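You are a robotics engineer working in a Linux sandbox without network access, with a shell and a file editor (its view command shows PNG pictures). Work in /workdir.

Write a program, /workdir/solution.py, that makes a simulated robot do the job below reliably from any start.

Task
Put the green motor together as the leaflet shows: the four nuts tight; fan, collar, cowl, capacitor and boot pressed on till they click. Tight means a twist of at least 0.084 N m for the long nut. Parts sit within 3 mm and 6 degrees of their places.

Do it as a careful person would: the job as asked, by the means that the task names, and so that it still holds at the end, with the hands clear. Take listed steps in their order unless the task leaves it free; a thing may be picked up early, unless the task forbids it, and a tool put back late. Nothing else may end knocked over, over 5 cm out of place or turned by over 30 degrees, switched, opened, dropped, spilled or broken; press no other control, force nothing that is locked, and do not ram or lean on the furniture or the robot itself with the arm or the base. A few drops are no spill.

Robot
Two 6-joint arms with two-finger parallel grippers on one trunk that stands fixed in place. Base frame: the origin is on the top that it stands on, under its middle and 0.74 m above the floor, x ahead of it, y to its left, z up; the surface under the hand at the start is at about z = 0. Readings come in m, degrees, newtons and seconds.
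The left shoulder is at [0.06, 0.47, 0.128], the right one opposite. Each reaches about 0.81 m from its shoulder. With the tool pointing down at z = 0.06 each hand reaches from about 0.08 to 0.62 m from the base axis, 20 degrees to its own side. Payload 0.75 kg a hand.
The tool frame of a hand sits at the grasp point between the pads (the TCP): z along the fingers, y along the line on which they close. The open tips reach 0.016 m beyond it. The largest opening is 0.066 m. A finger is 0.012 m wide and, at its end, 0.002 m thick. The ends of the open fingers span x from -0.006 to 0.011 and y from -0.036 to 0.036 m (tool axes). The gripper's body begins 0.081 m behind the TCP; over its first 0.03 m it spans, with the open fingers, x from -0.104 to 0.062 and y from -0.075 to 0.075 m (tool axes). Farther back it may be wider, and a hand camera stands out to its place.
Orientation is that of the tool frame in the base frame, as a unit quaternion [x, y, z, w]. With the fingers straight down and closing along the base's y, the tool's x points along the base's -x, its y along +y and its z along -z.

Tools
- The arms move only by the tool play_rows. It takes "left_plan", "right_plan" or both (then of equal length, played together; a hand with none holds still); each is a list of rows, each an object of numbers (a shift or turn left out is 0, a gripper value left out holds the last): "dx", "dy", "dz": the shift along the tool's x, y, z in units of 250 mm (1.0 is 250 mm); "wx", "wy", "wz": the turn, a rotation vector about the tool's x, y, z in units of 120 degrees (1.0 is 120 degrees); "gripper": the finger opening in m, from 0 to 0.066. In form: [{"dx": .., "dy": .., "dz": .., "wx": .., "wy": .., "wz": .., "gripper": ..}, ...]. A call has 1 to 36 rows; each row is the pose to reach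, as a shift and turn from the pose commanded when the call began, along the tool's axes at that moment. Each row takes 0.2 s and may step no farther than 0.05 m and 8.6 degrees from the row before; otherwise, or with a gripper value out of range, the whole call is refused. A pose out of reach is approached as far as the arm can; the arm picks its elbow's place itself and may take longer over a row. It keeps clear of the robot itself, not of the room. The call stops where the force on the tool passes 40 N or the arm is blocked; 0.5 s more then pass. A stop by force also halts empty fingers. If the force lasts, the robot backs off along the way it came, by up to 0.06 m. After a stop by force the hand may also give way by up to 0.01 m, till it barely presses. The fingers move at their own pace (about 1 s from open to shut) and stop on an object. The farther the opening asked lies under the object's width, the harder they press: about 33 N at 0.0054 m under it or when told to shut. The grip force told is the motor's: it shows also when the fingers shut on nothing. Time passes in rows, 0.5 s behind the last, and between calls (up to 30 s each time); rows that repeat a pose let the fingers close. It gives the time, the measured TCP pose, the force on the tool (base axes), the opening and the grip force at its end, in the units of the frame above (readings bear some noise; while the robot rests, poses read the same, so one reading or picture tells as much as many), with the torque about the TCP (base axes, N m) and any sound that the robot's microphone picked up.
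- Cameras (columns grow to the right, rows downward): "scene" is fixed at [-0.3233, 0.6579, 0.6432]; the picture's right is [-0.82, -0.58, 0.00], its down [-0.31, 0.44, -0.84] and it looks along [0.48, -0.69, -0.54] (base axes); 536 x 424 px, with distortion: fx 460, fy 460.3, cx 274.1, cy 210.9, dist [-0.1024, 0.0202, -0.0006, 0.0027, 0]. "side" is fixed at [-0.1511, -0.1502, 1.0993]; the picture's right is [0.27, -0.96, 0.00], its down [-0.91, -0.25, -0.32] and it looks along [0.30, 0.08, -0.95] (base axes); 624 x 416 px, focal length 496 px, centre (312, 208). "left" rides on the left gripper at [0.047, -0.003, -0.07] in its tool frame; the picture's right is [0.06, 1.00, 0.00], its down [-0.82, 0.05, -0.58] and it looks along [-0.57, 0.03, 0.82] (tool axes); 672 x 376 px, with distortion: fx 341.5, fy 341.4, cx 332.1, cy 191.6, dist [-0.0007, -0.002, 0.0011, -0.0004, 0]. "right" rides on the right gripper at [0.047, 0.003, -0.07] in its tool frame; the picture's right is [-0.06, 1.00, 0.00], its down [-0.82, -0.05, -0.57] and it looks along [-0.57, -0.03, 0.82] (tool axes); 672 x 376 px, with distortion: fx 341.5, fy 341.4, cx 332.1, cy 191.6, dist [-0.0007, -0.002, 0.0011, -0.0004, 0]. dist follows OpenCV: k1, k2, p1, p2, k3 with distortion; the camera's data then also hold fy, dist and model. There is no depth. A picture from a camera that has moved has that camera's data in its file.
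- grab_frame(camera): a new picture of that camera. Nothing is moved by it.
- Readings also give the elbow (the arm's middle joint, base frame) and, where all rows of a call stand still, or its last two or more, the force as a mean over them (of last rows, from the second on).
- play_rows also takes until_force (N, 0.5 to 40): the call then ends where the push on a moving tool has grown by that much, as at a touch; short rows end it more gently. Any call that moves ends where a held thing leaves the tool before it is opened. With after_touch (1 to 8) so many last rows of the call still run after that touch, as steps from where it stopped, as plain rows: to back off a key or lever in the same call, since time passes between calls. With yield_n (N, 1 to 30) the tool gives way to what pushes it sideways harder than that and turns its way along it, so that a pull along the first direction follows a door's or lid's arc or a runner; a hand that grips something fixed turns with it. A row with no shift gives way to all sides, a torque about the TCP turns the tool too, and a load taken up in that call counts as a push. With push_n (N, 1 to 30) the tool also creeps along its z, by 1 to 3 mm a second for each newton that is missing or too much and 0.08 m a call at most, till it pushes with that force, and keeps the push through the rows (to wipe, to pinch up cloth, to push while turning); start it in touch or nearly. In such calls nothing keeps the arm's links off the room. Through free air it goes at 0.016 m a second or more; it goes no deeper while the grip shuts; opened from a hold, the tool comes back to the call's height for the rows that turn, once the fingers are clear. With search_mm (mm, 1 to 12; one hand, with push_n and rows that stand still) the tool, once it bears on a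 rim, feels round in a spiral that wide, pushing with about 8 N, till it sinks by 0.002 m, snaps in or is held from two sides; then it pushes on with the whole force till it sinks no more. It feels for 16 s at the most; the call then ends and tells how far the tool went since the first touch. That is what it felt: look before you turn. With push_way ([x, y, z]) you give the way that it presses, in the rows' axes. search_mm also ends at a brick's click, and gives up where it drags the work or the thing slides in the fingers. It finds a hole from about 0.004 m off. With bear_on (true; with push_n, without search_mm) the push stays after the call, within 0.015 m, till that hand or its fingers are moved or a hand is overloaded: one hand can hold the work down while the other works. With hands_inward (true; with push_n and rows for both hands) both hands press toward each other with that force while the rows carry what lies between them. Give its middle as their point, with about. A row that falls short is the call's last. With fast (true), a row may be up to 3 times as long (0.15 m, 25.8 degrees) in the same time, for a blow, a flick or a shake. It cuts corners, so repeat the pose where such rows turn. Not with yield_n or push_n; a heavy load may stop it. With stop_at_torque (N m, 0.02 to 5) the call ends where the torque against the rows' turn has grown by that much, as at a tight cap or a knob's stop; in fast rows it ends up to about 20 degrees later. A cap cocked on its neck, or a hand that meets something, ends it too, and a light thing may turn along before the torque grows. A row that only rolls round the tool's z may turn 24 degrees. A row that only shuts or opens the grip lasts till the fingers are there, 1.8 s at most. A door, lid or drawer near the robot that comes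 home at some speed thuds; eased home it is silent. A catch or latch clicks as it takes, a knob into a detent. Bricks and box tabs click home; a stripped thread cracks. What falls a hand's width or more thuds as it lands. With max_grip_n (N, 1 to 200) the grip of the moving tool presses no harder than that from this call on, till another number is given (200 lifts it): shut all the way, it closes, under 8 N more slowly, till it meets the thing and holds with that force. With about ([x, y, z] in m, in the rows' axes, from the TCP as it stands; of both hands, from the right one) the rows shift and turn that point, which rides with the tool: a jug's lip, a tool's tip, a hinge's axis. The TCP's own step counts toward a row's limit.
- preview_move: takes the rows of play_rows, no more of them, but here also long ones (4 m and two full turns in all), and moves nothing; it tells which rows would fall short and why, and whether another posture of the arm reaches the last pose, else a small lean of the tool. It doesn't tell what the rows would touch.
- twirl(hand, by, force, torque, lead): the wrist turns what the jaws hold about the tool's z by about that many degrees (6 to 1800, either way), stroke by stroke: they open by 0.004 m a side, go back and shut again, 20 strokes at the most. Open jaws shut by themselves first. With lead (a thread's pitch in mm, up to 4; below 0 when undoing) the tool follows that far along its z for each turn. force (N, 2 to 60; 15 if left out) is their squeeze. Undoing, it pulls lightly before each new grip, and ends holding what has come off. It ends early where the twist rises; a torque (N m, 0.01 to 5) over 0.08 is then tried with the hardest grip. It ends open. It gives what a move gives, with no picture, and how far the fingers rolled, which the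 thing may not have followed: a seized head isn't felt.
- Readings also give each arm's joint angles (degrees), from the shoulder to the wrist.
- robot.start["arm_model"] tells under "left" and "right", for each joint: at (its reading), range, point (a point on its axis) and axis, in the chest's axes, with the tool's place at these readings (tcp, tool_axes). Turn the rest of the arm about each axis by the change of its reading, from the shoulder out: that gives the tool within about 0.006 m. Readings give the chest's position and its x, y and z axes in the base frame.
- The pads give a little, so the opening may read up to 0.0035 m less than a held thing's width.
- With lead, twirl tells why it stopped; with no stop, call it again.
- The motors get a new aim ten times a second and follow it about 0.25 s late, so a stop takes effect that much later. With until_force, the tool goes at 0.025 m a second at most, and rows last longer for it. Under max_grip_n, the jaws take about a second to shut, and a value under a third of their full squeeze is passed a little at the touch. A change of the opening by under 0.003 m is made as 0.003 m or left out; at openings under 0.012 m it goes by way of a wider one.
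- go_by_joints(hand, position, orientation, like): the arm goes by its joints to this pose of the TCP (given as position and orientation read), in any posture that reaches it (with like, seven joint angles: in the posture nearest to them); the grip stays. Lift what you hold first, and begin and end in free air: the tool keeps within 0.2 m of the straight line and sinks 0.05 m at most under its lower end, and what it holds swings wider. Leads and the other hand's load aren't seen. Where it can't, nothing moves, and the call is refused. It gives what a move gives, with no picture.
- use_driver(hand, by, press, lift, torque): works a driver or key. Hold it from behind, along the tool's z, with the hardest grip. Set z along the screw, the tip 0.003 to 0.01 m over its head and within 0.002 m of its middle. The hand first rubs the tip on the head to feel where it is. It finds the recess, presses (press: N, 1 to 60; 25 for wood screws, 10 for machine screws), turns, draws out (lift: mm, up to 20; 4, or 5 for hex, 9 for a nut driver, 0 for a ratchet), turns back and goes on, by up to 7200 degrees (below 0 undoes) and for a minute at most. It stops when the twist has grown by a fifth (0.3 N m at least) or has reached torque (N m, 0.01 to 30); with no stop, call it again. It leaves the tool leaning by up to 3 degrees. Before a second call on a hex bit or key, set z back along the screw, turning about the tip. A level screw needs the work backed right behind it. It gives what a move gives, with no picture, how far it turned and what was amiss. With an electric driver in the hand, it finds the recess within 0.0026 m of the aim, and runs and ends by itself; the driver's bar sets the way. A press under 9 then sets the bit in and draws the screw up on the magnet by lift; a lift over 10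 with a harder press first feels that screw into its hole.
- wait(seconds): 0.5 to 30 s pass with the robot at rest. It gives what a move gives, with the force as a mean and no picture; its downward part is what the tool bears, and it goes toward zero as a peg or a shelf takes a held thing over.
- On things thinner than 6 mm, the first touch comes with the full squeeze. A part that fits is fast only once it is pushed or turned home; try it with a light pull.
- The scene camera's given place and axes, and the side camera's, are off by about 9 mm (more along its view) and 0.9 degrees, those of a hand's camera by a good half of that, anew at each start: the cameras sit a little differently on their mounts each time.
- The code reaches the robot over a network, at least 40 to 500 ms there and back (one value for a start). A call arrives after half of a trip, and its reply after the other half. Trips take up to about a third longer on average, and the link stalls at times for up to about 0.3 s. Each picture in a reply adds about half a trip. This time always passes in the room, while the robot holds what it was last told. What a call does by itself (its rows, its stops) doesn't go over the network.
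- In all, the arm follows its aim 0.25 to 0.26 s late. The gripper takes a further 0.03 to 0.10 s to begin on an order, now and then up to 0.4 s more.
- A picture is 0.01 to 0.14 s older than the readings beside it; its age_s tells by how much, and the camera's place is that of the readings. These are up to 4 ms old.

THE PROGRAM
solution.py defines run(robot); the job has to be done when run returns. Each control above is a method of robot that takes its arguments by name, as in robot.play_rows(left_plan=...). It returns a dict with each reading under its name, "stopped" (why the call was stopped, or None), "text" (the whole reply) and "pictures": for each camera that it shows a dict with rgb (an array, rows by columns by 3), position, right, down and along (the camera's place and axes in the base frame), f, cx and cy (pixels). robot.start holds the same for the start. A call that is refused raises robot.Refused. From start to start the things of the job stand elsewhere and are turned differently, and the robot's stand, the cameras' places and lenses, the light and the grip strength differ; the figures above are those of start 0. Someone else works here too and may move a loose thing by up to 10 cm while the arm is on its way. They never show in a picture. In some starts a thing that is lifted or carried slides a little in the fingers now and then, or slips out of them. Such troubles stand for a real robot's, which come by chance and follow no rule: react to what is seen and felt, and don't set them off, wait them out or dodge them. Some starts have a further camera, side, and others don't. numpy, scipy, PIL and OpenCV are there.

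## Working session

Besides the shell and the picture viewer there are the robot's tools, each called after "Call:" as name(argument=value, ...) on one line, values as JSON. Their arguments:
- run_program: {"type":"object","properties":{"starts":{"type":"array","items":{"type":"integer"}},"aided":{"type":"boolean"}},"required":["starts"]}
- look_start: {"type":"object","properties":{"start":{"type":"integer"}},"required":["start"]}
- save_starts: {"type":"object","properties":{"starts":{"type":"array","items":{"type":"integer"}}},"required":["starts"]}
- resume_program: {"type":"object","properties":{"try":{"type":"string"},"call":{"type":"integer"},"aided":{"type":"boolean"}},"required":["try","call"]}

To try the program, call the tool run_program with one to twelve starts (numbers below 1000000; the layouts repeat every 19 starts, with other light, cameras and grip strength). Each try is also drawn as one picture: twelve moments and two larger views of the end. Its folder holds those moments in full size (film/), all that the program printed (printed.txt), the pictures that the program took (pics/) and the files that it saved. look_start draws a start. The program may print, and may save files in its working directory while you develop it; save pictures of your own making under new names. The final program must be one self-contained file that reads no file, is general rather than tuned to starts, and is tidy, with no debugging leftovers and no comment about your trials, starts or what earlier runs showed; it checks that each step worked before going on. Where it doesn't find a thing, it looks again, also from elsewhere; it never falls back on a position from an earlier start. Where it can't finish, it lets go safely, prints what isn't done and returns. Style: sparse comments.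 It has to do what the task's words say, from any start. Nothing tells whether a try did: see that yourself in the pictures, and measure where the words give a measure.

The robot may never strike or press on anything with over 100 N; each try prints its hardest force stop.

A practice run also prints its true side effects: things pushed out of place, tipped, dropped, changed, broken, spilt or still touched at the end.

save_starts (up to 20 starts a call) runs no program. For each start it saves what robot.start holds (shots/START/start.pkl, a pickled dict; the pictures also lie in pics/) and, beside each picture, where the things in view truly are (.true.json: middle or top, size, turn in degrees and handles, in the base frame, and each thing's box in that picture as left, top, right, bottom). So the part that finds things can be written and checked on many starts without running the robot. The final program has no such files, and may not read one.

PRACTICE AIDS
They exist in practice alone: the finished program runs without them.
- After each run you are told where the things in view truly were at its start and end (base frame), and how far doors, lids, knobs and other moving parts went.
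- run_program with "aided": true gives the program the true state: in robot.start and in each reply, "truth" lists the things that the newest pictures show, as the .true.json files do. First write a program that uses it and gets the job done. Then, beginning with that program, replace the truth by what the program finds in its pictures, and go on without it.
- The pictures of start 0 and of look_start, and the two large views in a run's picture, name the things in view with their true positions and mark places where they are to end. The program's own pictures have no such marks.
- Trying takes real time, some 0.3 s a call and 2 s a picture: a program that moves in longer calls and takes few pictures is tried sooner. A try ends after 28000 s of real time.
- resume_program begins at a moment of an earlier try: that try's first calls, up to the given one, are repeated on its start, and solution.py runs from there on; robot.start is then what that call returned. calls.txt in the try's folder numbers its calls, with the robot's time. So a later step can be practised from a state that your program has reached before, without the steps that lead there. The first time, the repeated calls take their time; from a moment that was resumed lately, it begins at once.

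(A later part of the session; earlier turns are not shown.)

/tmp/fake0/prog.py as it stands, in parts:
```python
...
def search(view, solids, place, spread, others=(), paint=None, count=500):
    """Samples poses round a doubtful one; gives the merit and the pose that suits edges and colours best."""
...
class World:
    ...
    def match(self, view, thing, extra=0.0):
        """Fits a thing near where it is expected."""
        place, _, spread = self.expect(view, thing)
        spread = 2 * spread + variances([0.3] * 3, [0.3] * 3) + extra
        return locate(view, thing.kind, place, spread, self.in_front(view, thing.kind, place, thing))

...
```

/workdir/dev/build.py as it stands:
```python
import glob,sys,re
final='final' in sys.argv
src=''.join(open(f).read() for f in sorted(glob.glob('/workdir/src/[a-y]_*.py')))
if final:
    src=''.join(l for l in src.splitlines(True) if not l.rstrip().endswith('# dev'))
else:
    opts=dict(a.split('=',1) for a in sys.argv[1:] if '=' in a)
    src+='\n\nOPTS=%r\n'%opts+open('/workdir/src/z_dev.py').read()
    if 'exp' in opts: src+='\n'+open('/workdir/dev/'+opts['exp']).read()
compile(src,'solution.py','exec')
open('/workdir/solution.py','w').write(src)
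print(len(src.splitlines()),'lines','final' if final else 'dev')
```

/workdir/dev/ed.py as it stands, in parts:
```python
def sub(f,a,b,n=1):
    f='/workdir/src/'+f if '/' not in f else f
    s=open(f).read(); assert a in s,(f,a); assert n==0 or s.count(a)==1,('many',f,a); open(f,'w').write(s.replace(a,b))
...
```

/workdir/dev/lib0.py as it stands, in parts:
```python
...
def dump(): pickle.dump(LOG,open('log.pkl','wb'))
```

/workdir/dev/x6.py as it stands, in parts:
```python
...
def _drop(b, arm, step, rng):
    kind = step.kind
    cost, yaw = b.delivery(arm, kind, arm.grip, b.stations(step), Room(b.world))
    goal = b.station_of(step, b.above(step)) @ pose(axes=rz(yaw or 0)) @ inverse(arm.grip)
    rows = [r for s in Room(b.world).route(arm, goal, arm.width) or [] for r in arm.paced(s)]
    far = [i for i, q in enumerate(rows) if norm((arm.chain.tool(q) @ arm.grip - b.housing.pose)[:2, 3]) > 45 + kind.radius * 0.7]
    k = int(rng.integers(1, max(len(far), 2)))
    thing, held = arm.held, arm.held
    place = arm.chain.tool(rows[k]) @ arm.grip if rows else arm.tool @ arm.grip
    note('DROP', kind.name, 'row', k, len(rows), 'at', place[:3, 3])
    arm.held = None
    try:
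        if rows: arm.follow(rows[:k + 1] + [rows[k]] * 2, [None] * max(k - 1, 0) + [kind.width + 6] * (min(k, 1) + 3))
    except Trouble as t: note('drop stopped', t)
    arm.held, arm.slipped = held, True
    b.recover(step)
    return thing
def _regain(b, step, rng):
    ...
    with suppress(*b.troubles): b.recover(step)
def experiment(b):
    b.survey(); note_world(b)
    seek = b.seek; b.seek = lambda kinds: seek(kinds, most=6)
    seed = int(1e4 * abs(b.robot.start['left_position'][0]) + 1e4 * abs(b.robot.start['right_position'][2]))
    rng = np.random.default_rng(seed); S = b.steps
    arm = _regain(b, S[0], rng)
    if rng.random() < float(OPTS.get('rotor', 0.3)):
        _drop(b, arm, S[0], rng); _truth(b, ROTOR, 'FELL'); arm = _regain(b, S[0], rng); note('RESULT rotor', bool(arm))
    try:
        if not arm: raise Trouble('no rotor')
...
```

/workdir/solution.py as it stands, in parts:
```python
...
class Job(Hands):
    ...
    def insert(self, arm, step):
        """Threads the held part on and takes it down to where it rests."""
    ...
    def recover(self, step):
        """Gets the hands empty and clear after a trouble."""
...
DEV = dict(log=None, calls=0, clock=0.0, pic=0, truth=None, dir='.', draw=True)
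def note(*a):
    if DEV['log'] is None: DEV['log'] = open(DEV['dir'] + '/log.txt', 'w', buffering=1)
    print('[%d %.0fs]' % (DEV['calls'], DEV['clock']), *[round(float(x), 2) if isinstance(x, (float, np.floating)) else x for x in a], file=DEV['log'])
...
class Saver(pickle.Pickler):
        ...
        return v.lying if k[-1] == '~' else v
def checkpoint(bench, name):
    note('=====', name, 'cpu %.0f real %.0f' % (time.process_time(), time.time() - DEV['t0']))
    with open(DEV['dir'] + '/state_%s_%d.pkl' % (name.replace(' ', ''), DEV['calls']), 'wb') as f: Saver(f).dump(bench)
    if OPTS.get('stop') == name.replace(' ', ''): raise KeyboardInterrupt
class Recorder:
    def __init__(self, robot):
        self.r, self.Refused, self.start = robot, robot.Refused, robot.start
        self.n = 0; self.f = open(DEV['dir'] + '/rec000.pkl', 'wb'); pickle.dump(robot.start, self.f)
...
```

```bash
cd /workdir && export OMP_NUM_THREADS=1 OPENBLAS_NUM_THREADS=1 && python - <<'E'
import sys; sys.path.insert(0,'dev')
from ed import sub
sub('dev/x6.py',"def experiment(b):\n","def checkpoint(bench, name):\n    note('=====', name, 'cpu %.0f real %.0f' % (time.process_time(), time.time() - DEV['t0']))\n    kept = {k: bench.__dict__.pop(k) for k in ('seek', 'base') if k in bench.__dict__}\n    with suppress(Exception), open(DEV['dir'] + '/state_%s_%d.pkl' % (name.replace(' ', ''), DEV['calls']), 'wb') as f: Saver(f).dump(bench)\n    bench.__dict__.update(kept)\ndef experiment(b):\n")
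sub('dev/x6.py',"    b.recover(step)\n    return thing","    checkpoint(b, 'fell ' + kind.name)\n    b.recover(step)\n    return thing")
E
cat dev/ed.py; python dev/build.py exp=x6.py limit=3600 rotor=0; grep -n "def checkpoint" solution.py; cat dev/replay.py; grep -h "slipped\|left the tool" runs/01[5-9]_*/log.txt | cut -c1-200 | head -20
```

```text
def sub(f,a,b,n=1):
    f='/workdir/src/'+f if '/' not in f else f
    s=open(f).read(); assert a in s,(f,a); assert n==0 or s.count(a)==1,('many',f,a); open(f,'w').write(s.replace(a,b))
def between(f,a,b,new):
    f='/workdir/src/'+f if '/' not in f else f
    s=open(f).read(); i=s.index(a); j=len(s) if b is None else s.index(b,i+1); open(f,'w').write(s[:i]+new+s[j:])
2476 lines dev
2363:def checkpoint(bench, name):
2436:def checkpoint(bench, name):
"""replay.py RUN [opts]: runs the current sources on a recorded run's replies (commands are ignored)."""
import sys,glob,pickle,os
def stream(run):
    for name in sorted(glob.glob(f'/workdir/runs/{run}/rec*.pkl')):
        f=open(name,'rb')
        try:
            while True: yield pickle.load(f)
        except (EOFError,pickle.UnpicklingError): pass
def records(run): return list(stream(run))
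class Played:
    class Refused(Exception): pass
    def __init__(s,run):
        r=records(run); s.start=r[0]; s.left=r[1:]
    def __getattr__(s,name):
        def call(**kw):
            if not s.left: raise KeyboardInterrupt
            n,k,d=s.left.pop(0)
            if n!=name: print('diverged: asked',name,'recorded',n); raise KeyboardInterrupt
            if isinstance(d,tuple): raise s.Refused(*d)
            return d
        return call
def program(opts={},out='/tmp/rp'):
    src=''.join(open(f).read() for f in sorted(glob.glob('/workdir/src/[a-y]_*.py')))+'\n\nOPTS=%r\n'%opts+open('/workdir/src/z_dev.py').read()
    if 'exp' in opts: src+='\n'+open('/workdir/dev/'+opts['exp']).read()
    os.makedirs(out,exist_ok=True); open(out+'/prog.py','w').write(src); g={'__name__':'solution'}
    exec(compile(src,out+'/prog.py','exec'),g); g['DEV']['dir']=out
    return g
if __name__=='__main__':
    opts=dict(a.split('=',1) for a in sys.argv[2:]); g=program(opts,opts.get('out','/tmp/rp')); g['run'](Played(sys.argv[1]))
[315 424s] reply play_rows {'stopped': 'stopped in row 7 (right hand): the held thing left the tool; the commanded pose is now the measured one', 'heard': 'thud'}
[315 424s] stopped right stopped in row 7 (right hand): the held thing left the tool; the commanded pose is now the measured one []
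[315 424s] TROUBLE the cowl has slipped out of the fingers
[449 598s] TROUBLE the boot has slipped out of the fingers
[192 288s] reply play_rows {'stopped': 'stopped in row 16 (right hand): the held thing left the tool; the commanded pose is now the measured one', 'heard': 'thud'}
[192 288s] stopped right stopped in row 16 (right hand): the held thing left the tool; the commanded pose is now the measured one []
[192 288s] TROUBLE the spacer has slipped out of the fingers
[384 483s] reply play_rows {'stopped': 'stopped in row 16 (right hand): the held thing left the tool; the commanded pose is now the measured one', 'heard': 'thud'}
[384 483s] stopped right stopped in row 16 (right hand): the held thing left the tool; the commanded pose is now the measured one []
[384 483s] TROUBLE the cowl has slipped out of the fingers
[575 1200s] reply play_rows {'stopped': 'stopped in row 9 (right hand): the held thing left the tool; the commanded pose is now the measured one'}
[575 1200s] stopped right stopped in row 9 (right hand): the held thing left the tool; the commanded pose is now the measured one []
[575 1200s] TROUBLE the dust seal has slipped out of the fingers
[501 1104s] reply play_rows {'stopped': 'stopped in row 7 (right hand): the held thing left the tool; the commanded pose is now the measured one'}
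[501 1104s] stopped right stopped in row 7 (right hand): the held thing left the tool; the commanded pose is now the measured one []
[501 1104s] TROUBLE the dust seal has slipped out of the fingers
[66 132s] reply play_rows {'stopped': 'stopped in row 8 (left hand): the held thing left the tool; the commanded pose is now the measured one', 'heard': 'thud'}
[66 132s] stopped left stopped in row 8 (left hand): the held thing left the tool; the commanded pose is now the measured one []
[66 132s] TROUBLE the slinger has slipped out of the fingers 
[347 573s] reply play_rows {'stopped': 'stopped in row 6 (left hand): the held thing left the tool; the commanded pose is now the measured one'}
```

Call:
run_program(starts=[13,15,16,17,18,19,20,21,22,23], aided=true)

```text
start 13: the program ran to its end; ended at 812 s after 515 calls; force stops 0; side effects: mot bearing on the floor; mot spacer on the floor; picture: runs/021_start13/film.png
truly, at the start (base frame, m): cleaned rotor middle [0.18, 0.155, 0.091], turned -90.0 degrees; white grease slinger middle [0.098, 0.148, 0.004], turned -126.0 degrees; sealed motor bearing middle [-0.017, 0.143, 0.004], turned -55.0 degrees; green end shield middle [0.199, 0.322, 0.012], turned -85.0 degrees; black dust seal middle [0.106, -0.261, 0.004], turned -95.0 degrees; brass spacer middle [-0.048, -0.131, 0.004], turned -57.0 degrees; long nut middle [0.025, 0.169, 0.007], turned -113.0 degrees; long nut middle [0.19, 0.225, 0.007], turned -71.0 degrees; long nut middle [0.105, 0.272, 0.007], turned -68.0 degrees; long nut middle [0.029, 0.249, 0.007], turned -121.0 degrees; yellow cooling fan middle [0.079, -0.153, 0.011], turned -70.0 degrees; red fan collar middle [-0.045, -0.288, 0.005], turned -122.0 degrees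; black fan cowl middle [0.223, -0.376, 0.034], turned -73.0 degrees; white motor capacitor middle [0.181, -0.147, 0.028], turned -105.0 degrees; blue capacitor boot middle [0.009, -0.253, 0.008], turned -99.0 degrees; stripped grey stator middle [0.51, 0.44, 0.024], turned -70.0 degrees
truly, at the end (base frame, m): cleaned rotor middle [0.14, -0.02, 0.097], turned -100.0 degrees; white grease slinger middle [0.106, 0.226, 0.004], turned 113.0 degrees; sealed motor bearing middle [-1.308, -1.258, -0.727], turned -37.0 degrees; green end shield middle [0.256, 0.357, 0.012], turned -1.0 degrees; black dust seal middle [0.146, -0.256, 0.004], turned -72.0 degrees; long nut middle [0.073, 0.069, 0.007], turned -17.0 degrees; long nut middle [0.243, -0.004, 0.007], turned 113.0 degrees; long nut middle [0.105, 0.272, 0.007], turned -68.0 degrees; long nut middle [0.029, 0.249, 0.007], turned -121.0 degrees; yellow cooling fan middle [0.083, -0.182, 0.011], turned -76.0 degrees; red fan collar middle [-0.019, -0.18, 0.005], turned -127.0 degrees; black fan cowl middle [0.388, -0.33, 0.034], turned -115.0 degrees; white motor capacitor middle [0.191, -0.182, 0.028], turned -107.0 degrees; blue capacitor boot middle [0.042, -0.27, 0.008], turned -110.0 degrees; winding wire coil middle [0.5, -0.4, 0.009], turned -70.0 degrees; stripped grey stator middle [0.51, 0.44, 0.024], turned -70.0 degrees

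start 15: the program ran to its end; ended at 980 s after 934 calls; force stops 0; side effects: none; picture: runs/021_start15/film.png
truly, at the start (base frame, m): cleaned rotor middle [0.23, 0.105, 0.091], turned -90.0 degrees; white grease slinger middle [0.105, 0.054, 0.004], turned -102.0 degrees; sealed motor bearing middle [-0.012, 0.092, 0.004], turned -88.0 degrees; green end shield middle [0.21, 0.266, 0.012], turned -54.0 degrees; black dust seal middle [0.06, -0.167, 0.004], turned -79.0 degrees; brass spacer middle [-0.002, -0.273, 0.004], turned -58.0 degrees; long nut middle [0.003, 0.168, 0.007], turned -91.0 degrees; long nut middle [0.028, 0.108, 0.007], turned -94.0 degrees; long nut middle [0.052, 0.188, 0.007], turned -77.0 degrees; long nut middle [0.118, 0.293, 0.007], turned -67.0 degrees; yellow cooling fan middle [0.207, -0.283, 0.011], turned -100.0 degrees; red fan collar middle [0.109, -0.334, 0.005], turned -113.0 degrees; black fan cowl middle [0.343, -0.33, 0.034], turned -65.0 degrees; white motor capacitor middle [0.287, -0.218, 0.028], turned -58.0 degrees; blue capacitor boot middle [0.227, -0.394, 0.008], turned -92.0 degrees; motor leaflet middle [0.461, 0.064, 0.133], turned -103.0 degrees
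truly, at the end (base frame, m):

start 16: the program ran to its end; ended at 840 s after 613 calls; force stops 0; side effects: none; picture: runs/021_start16/film.png
truly, at the start (base frame, m): cleaned rotor middle [0.18, 0.155, 0.091], turned -90.0 degrees; white grease slinger middle [0.124, 0.13, 0.004], turned -101.0 degrees; sealed motor bearing middle [-0.056, 0.087, 0.004], turned -105.0 degrees; green end shield middle [0.249, 0.272, 0.012], turned -102.0 degrees; black dust seal middle [-0.04, -0.155, 0.004], turned -83.0 degrees; brass spacer middle [0.002, -0.22, 0.004], turned -91.0 degrees; long nut middle [0.012, 0.142, 0.007], turned -80.0 degrees; long nut middle [-0.042, 0.266, 0.007], turned -98.0 degrees; long nut middle [0.061, 0.226, 0.007], turned -56.0 degrees; long nut middle [0.049, 0.309, 0.007], turned -121.0 degrees; yellow cooling fan middle [0.084, -0.159, 0.011], turned -104.0 degrees; red fan collar middle [-0.049, -0.21, 0.005], turned -100.0 degrees; black fan cowl middle [0.194, -0.325, 0.034], turned -100.0 degrees; white motor capacitor middle [0.236, -0.085, 0.028], turned -86.0 degrees; blue capacitor boot middle [0.098, -0.246, 0.008], turned -105.0 degrees; winding wire coil middle [0.5, -0.4, 0.009], turned -70.0 degrees
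truly, at the end (base frame, m):

start 17: the program ran to its end; ended at 926 s after 581 calls; force stops 4, the hardest at 52 N; side effects: none; picture: runs/021_start17/film.png
truly, at the start (base frame, m): cleaned rotor middle [0.18, 0.155, 0.091], turned -90.0 degrees; white grease slinger middle [0.114, 0.089, 0.004], turned -102.0 degrees; sealed motor bearing middle [-0.067, 0.136, 0.004], turned -97.0 degrees; green end shield middle [0.141, 0.293, 0.012], turned -87.0 degrees; black dust seal middle [-0.017, -0.218, 0.004], turned -101.0 degrees; brass spacer middle [0.068, -0.267, 0.004], turned -107.0 degrees; long nut middle [0.106, 0.185, 0.007], turned -75.0 degrees; long nut middle [0.073, 0.183, 0.007], turned -75.0 degrees; long nut middle [0.003, 0.122, 0.007], turned -70.0 degrees; long nut middle [-0.007, 0.251, 0.007], turned -107.0 degrees; yellow cooling fan middle [0.216, -0.19, 0.011], turned -94.0 degrees; red fan collar middle [-0.057, -0.224, 0.005], turned -117.0 degrees; black fan cowl middle [0.304, -0.329, 0.034], turned -52.0 degrees; white motor capacitor middle [0.168, -0.263, 0.028], turned -78.0 degrees; blue capacitor boot middle [0.059, -0.175, 0.008], turned -103.0 degrees; winding wire coil middle [0.5, -0.4, 0.009], turned -70.0 degrees
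truly, at the end (base frame, m):

start 18: the program ran to its end; ended at 1298 s after 688 calls; force stops 0; side effects: none; picture: runs/021_start18/film.png
truly, at the start (base frame, m): cleaned rotor middle [0.18, 0.155, 0.091], turned -90.0 degrees; white grease slinger middle [-0.06, 0.075, 0.004], turned -106.0 degrees; sealed motor bearing middle [0.005, 0.144, 0.004], turned -61.0 degrees; green end shield middle [0.162, 0.283, 0.012], turned -56.0 degrees; black dust seal middle [-0.043, -0.141, 0.004], turned -90.0 degrees; brass spacer middle [-0.03, -0.209, 0.004], turned -89.0 degrees; long nut middle [0.048, 0.251, 0.007], turned -90.0 degrees; long nut middle [-0.046, 0.241, 0.007], turned -76.0 degrees; long nut middle [-0.052, 0.204, 0.007], turned -105.0 degrees; long nut middle [-0.008, 0.284, 0.007], turned -90.0 degrees; yellow cooling fan middle [0.073, -0.217, 0.011], turned -97.0 degrees; red fan collar middle [-0.029, -0.279, 0.005], turned -121.0 degrees; black fan cowl middle [0.309, -0.289, 0.034], turned -62.0 degrees; white motor capacitor middle [0.189, -0.161, 0.028], turned -68.0 degrees; blue capacitor boot middle [0.069, -0.32, 0.008], turned -103.0 degrees; stripped grey stator middle [0.51, 0.44, 0.024], turned -70.0 degrees
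truly, at the end (base frame, m): cleaned rotor middle [0.14, -0.02, 0.097], turned -100.0 degrees; white grease slinger middle [-0.023, 0.3, 0.004], turned 35.0 degrees; sealed motor bearing middle [0.036, 0.164, 0.004], turned -108.0 degrees; green end shield middle [0.263, 0.36, 0.012], turned 0.0 degrees; black dust seal middle [0.102, -0.137, 0.004], turned -26.0 degrees; brass spacer middle [-0.02, -0.167, 0.004], turned -142.0 degrees; long nut middle [0.048, 0.251, 0.007], turned -90.0 degrees; long nut middle [-0.023, 0.194, 0.007], turned 161.0 degrees; long nut middle [-0.024, 0.266, 0.007], turned -100.0 degrees; long nut middle [-0.008, 0.284, 0.007], turned -90.0 degrees; yellow cooling fan middle [0.07, -0.241, 0.011], turned -91.0 degrees; red fan collar middle [-0.02, -0.107, 0.005], turned -7.0 degrees; black fan cowl middle [0.309, -0.289, 0.034], turned -62.0 degrees; white motor capacitor middle [0.264, -0.148, 0.028], turned -52.0 degrees; blue capacitor boot middle [0.161, -0.314, 0.008], turned -131.0 degrees; winding wire coil middle [0.5, -0.4, 0.009], turned -70.0 degrees

start 19: the program ran to its end; ended at 1583 s after 1225 calls; force stops 5, the hardest at 45 N; side effects: none; picture: runs/021_start19/film.png
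truly, at the start (base frame, m): cleaned rotor middle [0.18, 0.155, 0.091], turned -90.0 degrees; white grease slinger middle [0.033, 0.115, 0.004], turned -114.0 degrees; sealed motor bearing middle [0.105, 0.096, 0.004], turned -101.0 degrees; green end shield middle [0.226, 0.321, 0.012], turned -85.0 degrees; black dust seal middle [-0.016, -0.101, 0.004], turned -105.0 degrees; brass spacer middle [-0.076, -0.132, 0.004], turned -65.0 degrees; long nut middle [0.143, 0.234, 0.007], turned -99.0 degrees; long nut middle [0.044, 0.288, 0.007], turned -93.0 degrees; long nut middle [-0.03, 0.096, 0.007], turned -67.0 degrees; long nut middle [0.091, 0.324, 0.007], turned -66.0 degrees; yellow cooling fan middle [0.087, -0.143, 0.011], turned -81.0 degrees; red fan collar middle [0.011, -0.345, 0.005], turned -126.0 degrees; black fan cowl middle [0.232, -0.315, 0.034], turned -112.0 degrees; white motor capacitor middle [0.208, -0.155, 0.028], turned -60.0 degrees; blue capacitor boot middle [0.083, -0.271, 0.008], turned -61.0 degrees; stripped grey stator middle [0.51, 0.44, 0.024], turned -70.0 degrees
truly, at the end (base frame, m): cleaned rotor middle [0.14, -0.02, 0.097], turned -100.0 degrees; white grease slinger middle [0.033, 0.115, 0.004], turned -114.0 degrees; sealed motor bearing middle [0.072, 0.196, 0.004], turned -110.0 degrees; green end shield middle [0.226, 0.321, 0.012], turned -85.0 degrees; black dust seal middle [-0.003, -0.118, 0.004], turned -17.0 degrees; brass spacer middle [0.042, -0.252, 0.004], turned -9.0 degrees; long nut middle [0.237, -0.147, 0.007], turned 40.0 degrees; long nut middle [0.044, 0.288, 0.007], turned -93.0 degrees; long nut middle [-0.03, 0.096, 0.007], turned -67.0 degrees; long nut middle [0.091, 0.324, 0.007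], turned -66.0 degrees; yellow cooling fan middle [0.147, -0.208, 0.011], turned 127.0 degrees; red fan collar middle [0.007, -0.352, 0.009], turned -47.0 degrees; black fan cowl middle [0.232, -0.315, 0.034], turned -112.0 degrees; white motor capacitor middle [-0.018, -0.193, 0.028], turned -122.0 degrees; blue capacitor boot middle [0.118, -0.204, 0.01], turned 136.0 degrees; winding wire coil middle [0.5, -0.4, 0.009], turned -70.0 degrees

start 20: the program ran to its end; ended at 854 s after 588 calls; force stops 0; side effects: none; picture: runs/021_start20/film.png
truly, at the start (base frame, m): cleaned rotor middle [0.18, 0.155, 0.091], turned -90.0 degrees; white grease slinger middle [0.148, 0.079, 0.004], turned -64.0 degrees; sealed motor bearing middle [-0.071, 0.076, 0.004], turned -93.0 degrees; green end shield middle [0.238, 0.256, 0.012], turned -88.0 degrees; black dust seal middle [0.014, -0.246, 0.004], turned -95.0 degrees; brass spacer middle [-0.022, -0.286, 0.004], turned -115.0 degrees; long nut middle [0.16, 0.233, 0.007], turned -52.0 degrees; long nut middle [-0.032, 0.155, 0.007], turned -63.0 degrees; long nut middle [0.122, 0.126, 0.007], turned -110.0 degrees; long nut middle [0.128, 0.164, 0.007], turned -124.0 degrees; yellow cooling fan middle [0.027, -0.11, 0.011], turned -96.0 degrees; red fan collar middle [0.079, -0.176, 0.005], turned -93.0 degrees; black fan cowl middle [0.207, -0.363, 0.034], turned -65.0 degrees; white motor capacitor middle [0.171, -0.179, 0.028], turned -71.0 degrees; blue capacitor boot middle [0.07, -0.266, 0.008], turned -118.0 degrees; stripped grey stator middle [0.51, 0.44, 0.024], turned -70.0 degrees
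truly, at the end (base frame, m): cleaned rotor middle [0.14, -0.02, 0.097], turned -99.0 degrees; white grease slinger middle [0.054, 0.176, 0.004], turned -163.0 degrees; sealed motor bearing middle [-0.024, 0.164, 0.004], turned 105.0 degrees; green end shield middle [0.245, 0.248, 0.012], turned 75.0 degrees; black dust seal middle [-0.012, -0.211, 0.004], turned 32.0 degrees; brass spacer middle [-0.01, -0.317, 0.004], turned -107.0 degrees; long nut middle [0.134, 0.0, 0.105], turned -143.0 degrees; long nut middle [-0.041, 0.152, 0.007], turned -58.0 degrees; long nut middle [0.122, 0.126, 0.007], turned -110.0 degrees; long nut middle [0.128, 0.164, 0.007], turned -124.0 degrees; yellow cooling fan middle [0.091, -0.099, 0.011], turned -41.0 degrees; red fan collar middle [0.095, -0.196, 0.005], turned -9.0 degrees; black fan cowl middle [0.184, -0.27, 0.034], turned -62.0 degrees; white motor capacitor middle [0.124, -0.157, 0.015], turned -1.0 degrees; blue capacitor boot middle [0.064, -0.285, 0.008], turned -60.0 degrees; motor leaflet middle [0.375, -0.058, 0.133], turned -86.0 degrees

start 21: the program ran to its end; ended at 820 s after 556 calls; force stops 0; side effects: mot fan is still touched; picture: runs/021_start21/film.png
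truly, at the start (base frame, m): cleaned rotor middle [0.23, 0.155, 0.091], turned -90.0 degrees; white grease slinger middle [0.106, 0.034, 0.004], turned -86.0 degrees; sealed motor bearing middle [0.103, 0.094, 0.004], turned -84.0 degrees; green end shield middle [0.221, 0.268, 0.012], turned -81.0 degrees; black dust seal middle [0.177, -0.233, 0.004], turned -78.0 degrees; brass spacer middle [0.018, -0.136, 0.004], turned -104.0 degrees; long nut middle [0.034, 0.141, 0.007], turned -75.0 degrees; long nut middle [0.018, 0.251, 0.007], turned -108.0 degrees; long nut middle [0.091, 0.189, 0.007], turned -101.0 degrees; long nut middle [0.172, 0.347, 0.007], turned -96.0 degrees; yellow cooling fan middle [0.149, -0.137, 0.011], turned -84.0 degrees; red fan collar middle [0.113, -0.282, 0.005], turned -97.0 degrees; black fan cowl middle [0.342, -0.289, 0.034], turned -79.0 degrees; white motor capacitor middle [0.227, -0.17, 0.028], turned -97.0 degrees; blue capacitor boot middle [0.199, -0.335, 0.008], turned -118.0 degrees; motor leaflet middle [0.413, 0.052, 0.133], turned -85.0 degrees
truly, at the end (base frame, m):

start 22: the program ran to its end; ended at 772 s after 531 calls; force stops 0; side effects: none; picture: runs/021_start22/film.png
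truly, at the start (base frame, m): cleaned rotor middle [0.23, 0.155, 0.091], turned -90.0 degrees; white grease slinger middle [0.132, 0.089, 0.004], turned -59.0 degrees; sealed motor bearing middle [0.047, 0.075, 0.004], turned -68.0 degrees; green end shield middle [0.325, 0.285, 0.012], turned -113.0 degrees; black dust seal middle [0.131, -0.221, 0.004], turned -89.0 degrees; brass spacer middle [0.176, -0.25, 0.004], turned -58.0 degrees; long nut middle [0.005, 0.161, 0.007], turned -99.0 degrees; long nut middle [0.018, 0.293, 0.007], turned -61.0 degrees; long nut middle [0.184, 0.101, 0.007], turned -71.0 degrees; long nut middle [0.174, 0.224, 0.007], turned -73.0 degrees; yellow cooling fan middle [0.133, -0.13, 0.011], turned -94.0 degrees; red fan collar middle [0.022, -0.28, 0.005], turned -98.0 degrees; black fan cowl middle [0.292, -0.288, 0.034], turned -96.0 degrees; white motor capacitor middle [0.249, -0.13, 0.028], turned -66.0 degrees; blue capacitor boot middle [0.156, -0.332, 0.008], turned -87.0 degrees; winding wire coil middle [0.55, -0.4, 0.009], turned -70.0 degrees
truly, at the end (base frame, m):

start 23: the program ran to its end; ended at 976 s after 609 calls; force stops 0; side effects: none; picture: runs/021_start23/film.png
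truly, at the start (base frame, m): cleaned rotor middle [0.18, 0.155, 0.091], turned -90.0 degrees; white grease slinger middle [0.077, 0.16, 0.004], turned -106.0 degrees; sealed motor bearing middle [0.085, 0.07, 0.004], turned -60.0 degrees; green end shield middle [0.212, 0.298, 0.012], turned -78.0 degrees; black dust seal middle [-0.005, -0.127, 0.004], turned -87.0 degrees; brass spacer middle [-0.039, -0.182, 0.004], turned -109.0 degrees; long nut middle [0.014, 0.186, 0.007], turned -84.0 degrees; long nut middle [0.189, 0.215, 0.007], turned -98.0 degrees; long nut middle [0.02, 0.142, 0.007], turned -94.0 degrees; long nut middle [0.035, 0.304, 0.007], turned -57.0 degrees; yellow cooling fan middle [0.183, -0.175, 0.011], turned -81.0 degrees; red fan collar middle [0.053, -0.292, 0.005], turned -88.0 degrees; black fan cowl middle [0.261, -0.328, 0.034], turned -119.0 degrees; white motor capacitor middle [0.292, -0.179, 0.028], turned -89.0 degrees; blue capacitor boot middle [0.071, -0.231, 0.008], turned -53.0 degrees; stripped grey stator middle [0.51, 0.44, 0.024], turned -70.0 degrees
truly, at the end (base frame, m):
```

```bash
cd /workdir && cat > dev/drops.py <<'E'
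import sys,re,glob
for run in sorted(glob.glob('/workdir/runs/%s_start*'%sys.argv[1]),key=lambda r:int(r.split('start')[1])):
    print('==',run.split('/')[-1]); cur=None
    for l in open(run+'/log.txt'):
        m=re.match(r'\[(\d+) (\d+)s\] (.*)',l)
        if not m: continue
        c,t,x=m.groups()
        if x.startswith('DROP'):
            at=re.search(r'at \[(.*)\]',x).group(1).split(); cur=dict(c=c,name=x[5:x.index(' row')],at=[round(float(a)) for a in at],ev=[],fell='')
        elif cur and x.startswith('FELL'):
            fl=eval(x[x.index('['):]); fl.sort(key=lambda f:(f[2]<5,(f[0][0]-cur['at'][0])**2+(f[0][1]-cur['at'][1])**2)); cur['fell']=fl[:1]
        elif cur and x.startswith(('seek','stand up','relay','drag','TROUBLE')):
            cur['ev'].append('s' if x.startswith('seek') else 'T:'+x[8:].strip()[-22:] if x.startswith('TROUBLE') else x[:5])
        elif x.startswith('RESULT'):
            if cur: print(cur['c'],cur['name'],cur['at'],cur['fell'],'OK' if 'True' in x else 'FAIL',' '.join(cur['ev']).replace('s s','ss').replace('s s','ss'))
            else: print(c,x)
            cur=None
        elif x.startswith(('TROUBLE','Traceback','END')): print('   ',c,x[:90])
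E
python dev/drops.py 021
```

```text
== 021_start13
63 nut [87, 95, 136] [([73, 69, 7], -18.0, 180)] OK 
97 slinger [106, 132, 179] [([106, 226, 4], 113.0, 180)] FAIL T:linger is out of reach
116 capacitor [143, -153, 72] [([240, -161, 15], -102.0, 90)] OK relay T: not where it had been stand
173 nut [317, 360, 118] [([321, 341, 7], 1.0, 90)] OK stand
230 dust seal [111, -260, 106] [] OK 
276 bearing [97, 42, 222] [([-1182, -984, -727], 71.0, 90)] FAIL s T:earing is out of reach
294 boot [27, -210, 58] [([8, -238, 8], -100.0, 0)] OK s
336 spacer [74, -97, 210] [([152, 1134, -732], 7.0, 90)] FAIL ssssss T:e spacer was not found
366 nut [195, 10, 244] [([73, 69, 7], -17.0, 180)] FAIL T:he nut is out of reach
387 collar [32, -130, 225] [([12, -160, 5], -128.0, 0)] OK s
425 fan [85, -199, 64] [([80, -165, 11], -78.0, 0)] OK 
459 end shield [215, 280, 153] [([210, 294, 12], -85.0, 0)] OK s
495 cowl [239, -146, 207] [([388, -330, 34], -115.0, 180)] FAIL ssssss T:the cowl was not found
    515 END cpu 207 real 2058
== 021_start15
64 nut [94, 41, 140] [([84, 79, 7], -43.0, 0)] OK s
110 slinger [136, -13, 198] [([75, 41, 4], -100.0, 0)] FAIL T:linger is out of reach
131 capacitor [156, -212, 90] [([241, -221, 15], -107.0, 90)] OK stand
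189 nut [94, 48, 193] [([103, 45, 7], -133.0, 90)] FAIL s T:he nut is out of reach
209 dust seal [73, -240, 164] [([71, -274, 4], -80.0, 0)] OK s
258 bearing [-2, 157, 216] [([-13, 125, 4], 34.0, 180)] OK s
297 boot [227, -375, 45] [([225, -394, 8], -93.0, 0)] FAIL s T: not where it had been ssssss T:the boot was not found
336 spacer [49, -198, 190] [([43, -239, 8], -53.0, 90)] OK sstand
716 nut [86, -144, 157] [([103, 45, 7], -133.0, 90)] OK 
770 collar [118, -267, 164] [([66, -295, 9], -57.0, 90)] OK sstand
835 fan [159, -334, 130] [] OK 
877 end shield [211, 262, 128] [] OK 
914 cowl [332, -332, 216] [] FAIL ssssss T:the cowl was not found
    934 END cpu 238 real 2486
== 021_start16
77 nut [56, 291, 63] [([49, 309, 7], -121.0, 0)] OK 
111 slinger [118, 131, 216] [] OK sssss
160 capacitor [127, -140, 93] [([147, -149, 15], 114.0, 90)] FAIL T:acitor is out of reach
198 nut [77, 217, 167] [([81, 240, 7], -60.0, 0)] FAIL T:he nut is out of reach
    216 TROUBLE the dust seal has slipped out of the fingers 
239 dust seal [-8, -267, 110] [([-20, -225, 4], -82.0, 0)] OK 
283 bearing [-11, 145, 263] [([-104, 188, 4], 163.0, 180)] OK 
316 boot [107, -203, 85] [] OK s
356 spacer [14, -275, 106] [] OK stand
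450 nut [9, 144, 50] [] OK 
485 collar [36, -143, 209] [] OK s
522 fan [72, -290, 120] [] FAIL ssssss T:the fan was not found
551 end shield [218, 256, 163] [] OK s
587 cowl [193, -324, 60] [] OK 
    613 END cpu 251 real 2222
== 021_start17
61 nut [83, 228, 142] [([-43, 296, 7], 161.0, 90)] FAIL T:he nut is out of reach
93 slinger [116, 88, 117] [([130, 88, 4], -105.0, 0)] FAIL T:linger is out of reach
111 capacitor [171, -265, 50] [([122, -230, 15], -125.0, 90)] OK stand
167 nut [106, 97, 252] [([-43, 296, 7], 161.0, 90)] OK 
207 dust seal [8, -260, 140] [([32, -185, 10], 24.0, 90)] OK drag  stand T: not where it had been
310 bearing [37, 96, 225] [] OK s
350 boot [102, -160, 89] [] OK s
389 spacer [114, -92, 206] [] OK s T: not where it had been ss
443 nut [78, 111, 156] [] OK 
    473 TROUBLE the right hand was stopped on its way 
    475 TROUBLE the right hand was stopped on its way 
    477 TROUBLE the right hand was stopped on its way 
    479 TROUBLE the right hand was stopped on its way 
479 RESULT collar not even taken
489 fan [220, -190, 185] [] FAIL ssssss T:the fan was not found
519 end shield [147, 289, 128] [] OK 
555 cowl [197, -82, 200] [] OK s
    581 END cpu 271 real 2363
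== 021_start18
66 nut [-14, 241, 137] [([-24, 266, 7], -100.0, 0)] OK 
104 slinger [-17, 195, 205] [([-62, 151, 4], 5.0, 180)] OK 
148 capacitor [135, -163, 86] [([218, -138, 15], -75.0, 90)] OK relay stand
216 nut [-14, 216, 268] [([-20, 224, 7], -77.0, 0)] OK s
    255 TROUBLE the dust seal has slipped out of the fingers 
274 dust seal [36, -161, 199] [([101, -138, 4], -18.0, 0)] OK s
309 bearing [16, 167, 44] [([4, 141, 4], -59.0, 0)] OK s
352 boot [73, -322, 65] [([78, -325, 8], -110.0, 0)] OK 
461 spacer [-1, -253, 166] [([-66, -263, 8], 6.0, 90)] OK stand
520 nut [-10, 215, 41] [([-39, 230, 7], -109.0, 90)] OK stand
576 collar [105, -50, 206] [([-45, -97, 5], -17.0, 180)] OK s
624 fan [79, -208, 159] [([78, -219, 11], -98.0, 0)] OK 
660 end shield [182, 236, 152] [([165, 274, 12], -57.0, 0)] OK s
    688 END cpu 617 real 3746
== 021_start19
79 nut [134, 158, 83] [([115, 204, 7], 68.0, 0)] FAIL T:he nut is out of reach
    85 TROUBLE the slinger is out of reach 
85 RESULT slinger not even taken
95 capacitor [131, -143, 91] [([182, -142, 15], -73.0, 90)] OK relay stand
    209 TROUBLE the nut was not where it had been 
230 nut [169, 59, 213] [([161, 99, 7], 76.0, 0)] OK s
287 dust seal [8, -195, 162] [] OK ss
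334 bearing [93, 226, 72] [([96, 179, 4], -99.0, 0)] OK 
367 boot [133, -118, 117] [([109, -162, 10], -58.0, 0)] FAIL ssssss T:the boot was not found
400 spacer [58, -113, 228] [([31, -147, 4], -99.0, 0)] OK drag  T: not where it had been ssssss
533 nut [232, -140, 154] [([238, -147, 7], 44.0, 0)] OK 
632 collar [13, -350, 170] [([7, -352, 9], -47.0, 90)] FAIL T:collar is out of reach
    1080 TROUBLE the right hand was stopped on its way 
    1099 TROUBLE the right hand was stopped on its way 
    1112 TROUBLE the right hand was stopped on its way 
1135 fan [92, -164, 128] [([89, -142, 11], -71.0, 0)] OK s T:wasstopped on its way T:wasstopped on its way
    1225 END cpu 464 real 4465
== 021_start20
71 nut [156, 220, 46] [([158, 231, 7], -54.0, 0)] OK 
107 slinger [135, 76, 201] [([64, 183, 4], -169.0, 180)] OK s
    135 TROUBLE the capacitor was not where it had been 
    139 TROUBLE the capacitor was not where it had been 
150 capacitor [136, -95, 91] [([103, -157, 15], -1.0, 90)] FAIL T:apacitor was not found
168 nut [117, 254, 135] [([118, 254, 7], -39.0, 0)] OK 
    204 TROUBLE the dust seal has slipped out of the fingers 
    231 TROUBLE the fingers missed the dust seal 
254 dust seal [33, -281, 64] [([39, -266, 4], 101.0, 0)] OK 
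299 bearing [43, 152, 224] [([-24, 164, 4], 105.0, 0)] FAIL T:earing is out of reach
321 boot [112, -141, 137] [([58, -343, 8], -59.0, 0)] OK ssssss
375 spacer [-15, -310, 71] [([-20, -289, 4], -117.0, 0)] OK s
417 nut [107, -39, 201] [([134, 0, 105], -143.0, 71)] FAIL T:he nut is out of reach
454 collar [90, -130, 196] [([23, -185, 5], -49.0, 180)] OK s
501 fan [58, -76, 225] [([91, -99, 11], -41.0, 180)] FAIL ssssss T:the fan was not found
531 end shield [214, 172, 188] [([245, 248, 12], 75.0, 180)] FAIL ssssss T:d shield was not found
561 cowl [210, -125, 202] [([200, -203, 34], -42.0, 0)] OK s
    588 END cpu 263 real 2251
== 021_start21
63 nut [123, 124, 145] [([104, 159, 7], -90.0, 0)] FAIL T:he nut is out of reach
147 slinger [84, 118, 179] [([65, 111, 15], 53.0, 87)] FAIL T:linger is out of reach
163 capacitor [187, -93, 90] [([174, -205, 15], 11.0, 90)] FAIL T:apacitor was not found
185 nut [147, -59, 142] [([131, -38, 15], -80.0, 0)] FAIL T:the nut was not found
    198 TROUBLE the dust seal was not where it had been 
218 dust seal [182, -313, 101] [] OK 
267 bearing [113, 74, 191] [([107, 92, 4], -90.0, 0)] FAIL T:earing is out of reach
289 boot [208, -314, 131] [([183, -325, 8], -95.0, 0)] OK s
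339 spacer [52, -206, 161] [([72, -271, 4], -138.0, 180)] OK s
385 nut [18, 247, 98] [([18, 251, 7], -107.0, 0)] OK 
424 collar [155, -143, 190] [([247, -112, 9], -3.0, 90)] OK stand
473 fan [141, -155, 83] [] OK s
509 end shield [217, 100, 201] [] FAIL ssssss T:d shield was not found
    530 TROUBLE the cowl was not where it had been 
    542 TROUBLE the cowl was not where it had been 
    554 TROUBLE the cowl was not found 
554 RESULT cowl not even taken
    556 END cpu 238 real 2209
== 021_start22
67 nut [200, 152, 147] [([185, 197, 7], -48.0, 0)] FAIL T:he nut is out of reach
98 slinger [130, 134, 178] [([110, 178, 4], -75.0, 0)] FAIL T:linger is out of reach
115 capacitor [185, -100, 91] [([206, -142, 28], -107.0, 0)] FAIL T:apacitor was not found
    125 TROUBLE the nut was not where it had been 
136 nut [25, 279, 59] [([18, 293, 7], -61.0, 0)] OK 
174 dust seal [130, -220, 146] [([133, -221, 4], -91.0, 0)] OK 
222 bearing [47, 77, 214] [([46, 75, 4], -73.0, 0)] OK s
269 boot [193, -121, 132] [] OK ss
    298 TROUBLE outer the boot has slipped out of the fingers 
317 spacer [181, -226, 164] [] OK 
357 nut [132, 37, 146] [] FAIL T:he nut is out of reach
383 collar [20, -279, 80] [] OK stand
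443 fan [104, -265, 124] [] FAIL ssssss T:the fan was not found
470 end shield [274, 316, 158] [] OK 
    489 TROUBLE outer the end shield has slipped out of the fingers 
502 cowl [230, -248, 178] [] OK s
    531 END cpu 222 real 2018
== 021_start23
64 nut [94, 111, 151] [([89, 128, 7], 1.0, 0)] FAIL T:he nut is out of reach
79 slinger [74, 185, 72] [([71, 163, 4], -103.0, 0)] FAIL T:linger is out of reach
96 capacitor [124, -164, 90] [([54, -149, 15], 106.0, 90)] OK stand
    139 TROUBLE the nut is out of reach 
139 RESULT nut not even taken
154 dust seal [81, -67, 200] [] FAIL ss T:t seal is out of reach
322 bearing [84, 69, 198] [] OK s
360 boot [56, -249, 68] [] OK 
395 spacer [9, -243, 166] [] OK s
447 nut [95, 82, 142] [] OK s
491 collar [53, -284, 130] [] OK 
529 fan [183, -175, 108] [] OK 
561 end shield [200, 104, 202] [] FAIL ssssss T:d shield was not found
589 cowl [223, -152, 200] [] FAIL ssssss T:the cowl was not found
    609 END cpu 297 real 2404
```

```bash
cd /workdir && cat dev/lg.sh; bash dev/lg.sh 021_start22 60 112 'settle|feel' 260 | head -70
```

```text
#!/bin/bash
# lg.sh RUN FROM TO [exclude regex]
awk -v a=$2 -v b=$3 '{ if (match($0,/^\[[0-9]+/)) n=substr($0,2,RLENGTH-1)+0; if (n>=a && n<=b) print }' /workdir/runs/$1/log.txt | grep -vE "${4:-route|thing |arm }" | sed -E 's/^\[([0-9]+) [0-9]+s\]/\1/; s/ +/ /g; s/\[ /[/g; s/ \]/]/g; s/np.float64//g' | cut -c1-${5:-190}
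60 view 60 left block 0.87/0.6/1.0 s10 | linger 0.88/1.0/1.0 | nut 0.65/1.0/1.0
62 view 62 left block 0.92/0.6/1.0 | nut 0.75/1.0/1.0 | linger 0.17/0.5/0.0 X0
64 view 64 left block 0.91/0.4/1.0 | nut 0.79/1.0/1.0
65 closed nut 12.0 32.8 [1.04 0.29 22.43]
67 view 67 left block 0.92/0.3/1.0 | shield 0.73/0.2/0.0 | linger 0.77/1.0/0.9
67 route 148.78 0 0 18 [30.0, (16.59999475082273)]
67 DROP nut row 9 16 at [199.92 152.05 147.39]
68 reply play_rows {'heard': 'thud'}
68 ===== fell nut cpu 37 real 370
72 found nut lying [124.86 10.07 6.2] -0.89 0.67 0.86
72 view 72 left ousing 0.73/0.5/0.7 | rotor 0.63/0.4/1.0 | block 0.96/1.0/1.0 | shield 0.88/1.0/1.0 | nut 0.77/1.0/1.0 | nut 0.41/0.9/0.7 X0
73 FELL nut [([5, 161, 7], -99.0, 0), ([18, 293, 7], -61.0, 0), ([184, 101, 7], -71.0, 0), ([185, 197, 7], -48.0, 0)]
73 TROUBLE the nut is out of reach 
73 RESULT nut False None
73 ===== slinger cpu 48 real 404
89 plan slinger left 4.26 [130.04 92.2 0.13] tilt 30.03 [79.49 4.93 134.72 0.06 10.32 -0.01]
89 route 59.29 0 0 18 [30.0, 30.0]
91 view 91 left ousing 0.90/0.4/0.8 s12 | block 0.96/0.3/1.0 s16 | fan 0.61/0.6/0.9 | linger 0.97/1.0/1.0 s17 | earing 0.81/1.0/1.0 s11 | nut 0.84/1.0/1.0 | nut 0.40/1.0/1.0 X0 | nut 0.47/1.0/0.7 X0 | boot 0.85/1.0/0.7
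93 found nut [181.42 -308.93 0.] 16.96 0.72 0.8
93 view 93 left ousing 0.86/0.3/0.0 | linger 0.97/1.0/1.0 s14 | fan 0.61/0.6/0.9 | earing 0.83/1.0/1.0 | nut 0.74/1.0/1.0 | nut 0.39/1.0/1.0 X0 | nut 0.43/1.0/0.6 | boot 0.78/1.0/0.6
95 view 95 left ousing 0.84/0.3/0.0 | linger 0.97/1.0/1.0 s10 | fan 0.55/0.7/0.9 X0 | earing 0.85/0.9/1.0 | nut 0.69/0.5/1.0 | nut 0.30/1.0/1.0 X0 | boot 0.77/0.9/0.3
96 closed slinger 28.3 33.0 [5.66 0.5 20.1]
98 view 98 left earing 0.88/0.8/1.0 | nut 0.79/1.0/1.0
98 route 147.11 140 0 18 [30.0, (15.999902115983872)]
98 DROP slinger row 12 20 at [129.97 134.41 178.3]
99 reply play_rows {'heard': 'thud'}
99 ===== fell slinger cpu 64 real 499
103 found slinger lying [126.01 -29.32 6.2] 177.68 0.91 1.0
103 view 103 left ousing 0.81/0.8/0.7 | rotor 0.80/0.5/1.0 | cowl 0.76/0.8/1.0 | fan 0.77/0.7/1.0 | nut 0.70/0.9/1.0
104 FELL slinger [([110, 178, 4], -75.0, 0)]
104 TROUBLE the slinger is out of reach 
104 RESULT slinger False None
104 ===== capacitor cpu 74 real 543
104 plan capacitor right 1.09 [244.56 -130.91 -0.01] tilt 9.93 [58.19 9.06 113.16 8.39 50.54 -46.32]
104 route 223.66 0 0 18 [30.0, 30.0]
105 route 102.68 0 0 18 [30.0, (28.938255310058594)]
107 view 107 right ousing 0.72/0.3/0.3 | acitor 0.89/0.9/1.0 s11 | fan 0.78/0.9/0.6 | cup 0.64/0.4/0.0 | block 0.94/0.5/1.0 s15 | shield 0.61/0.6/1.0
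109 view 109 right acitor 0.89/1.0/1.0 | fan 0.70/0.7/0.9 | cup 0.58/0.3/0.0 | block 0.95/0.3/1.0
112 view 112 right acitor 0.90/1.0/1.0 | fan 0.80/0.4/1.0 | cup 0.56/0.3/0.0
```

```bash
cd /workdir && for x in "16 205 218" "18 244 257" "20 193 232"; do set -- $x; echo "== $1"; bash dev/lg.sh 021_start$1 $2 $3 'settle|view|route' 200; done; echo == 22; bash dev/lg.sh 021_start22 286 299 'settle|view|route' 200;  bash dev/lg.sh 021_start22 482 490 'settle|view|route' 200
```

```text
== 16
208 plan dust seal right 2.22 [-44.91 -156.24 0.01] tilt 10.0 [108.36 3.95 129.77 0.42 36.29 -1.75]
210 found dust seal [-42.4 -156.12 0.] -0.04 0.82 0.85
215 pinch 18.95 19.2 2.8
215 closed dust seal 19.2 2.8 [3.48 0.07 18.65]
216 reply play_rows {'stopped': 'stopped in row 3 (right hand): the held thing left the tool; the commanded pose is now the measured one'}
216 stopped right stopped in row 3 (right hand): the held thing left the tool; the commanded pose is now the measured one []
216 TROUBLE the dust seal has slipped out of the fingers 
== 18
246 plan dust seal right 2.44 [-38.25 -142.39 -0.] tilt 10.02 [105.24 5.78 127.16 4.09 37.42 -16.89]
254 pinch 18.95 19.4 2.9
254 closed dust seal 19.4 2.9 [3.73 -0.29 18.81]
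255 reply play_rows {'stopped': 'stopped in row 4 (right hand): the held thing left the tool; the commanded pose is now the measured one'}
255 stopped right stopped in row 4 (right hand): the held thing left the tool; the commanded pose is now the measured one []
255 TROUBLE the dust seal has slipped out of the fingers 
== 20
196 plan dust seal right 2.48 [7.31 -247.01 -0.11] tilt 0.03 [103.41 -6.77 142.62 0.01 44.18 -6.45]
198 beaten spacer 0.44
198 found spacer [-28.37 -286.82 0.] 0.15 0.78 1.0
203 pinch 18.95 19.5 3.0
203 closed dust seal 19.5 3.0 [2.99 -0. 17.38]
204 reply play_rows {'stopped': 'stopped in row 4 (right hand): the held thing left the tool; the commanded pose is now the measured one'}
204 stopped right stopped in row 4 (right hand): the held thing left the tool; the commanded pose is now the measured one []
204 TROUBLE the dust seal has slipped out of the fingers 
208 found dust seal [27.83 -244.49 0.] -0.05 0.71 1.0
212 plan dust seal right 2.73 [27.83 -244.41 0.] tilt 0.01 [98.61 -7.12 142.97 -0.01 44.15 -31.3]
219 pinch 18.95 18.6 0.0
221 pinch 19.48 20.2 2.2
223 pinch 18.88 17.9 4.5
225 pinch 19.9 19.9 0.5
227 pinch 19.51 19.8 0.2
229 pinch 19.2 20.4 2.7
230 closed dust seal 24.3 0.0 [3.47 0.02 17.91]
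231 TROUBLE the fingers missed the dust seal 
== 22
288 plan boot right 3.47 [122.54 -261.65 -0.] tilt 0.05 [73.8 -9.48 144.75 0.05 44.76 -36.19]
295 closed boot 34.8 9.0 [3.88 0.09 20.69]
297 feel boot 0.5 0.89 0.59 [-0.4 0.53 2.22 -0.29 -0.29 -0.01]
297 RESULT boot True []
297 truth blue capacitor boot [123, -263, 42] z [0.034, 0.049] yaw -89.0 tilt 180 
297 set down 0 [15. -180.] 0.41 [98.67 3.38 129.96 0.24 46.3 -1.64]
298 reply play_rows {'stopped': 'stopped in row 7 (right hand): the held thing left the tool; the commanded pose is now the measured one'}
298 stopped right stopped in row 7 (right hand): the held thing left the tool; the commanded pose is now the measured one []
298 TROUBLE outer the boot has slipped out of the fingers 
485 closed end shield 37.2 33.1 [5.65 1.05 31.47]
487 feel end shield 0.5 0.78 1.0 [-0.54 0.67 0.42 -0.29 -0.07 -0.32]
487 RESULT end shield True []
488 set down 0 [270. 330.] 9.72 [37.12 -10.44 143.68 -7.43 38.42 32.61]
489 reply play_rows {'stopped': 'stopped in row 7 (left hand): the held thing left the tool; the commanded pose is now the measured one'}
489 stopped left stopped in row 7 (left hand): the held thing left the tool; the commanded pose is now the measured one []
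489 TROUBLE outer the end shield has slipped out of the fingers 
```

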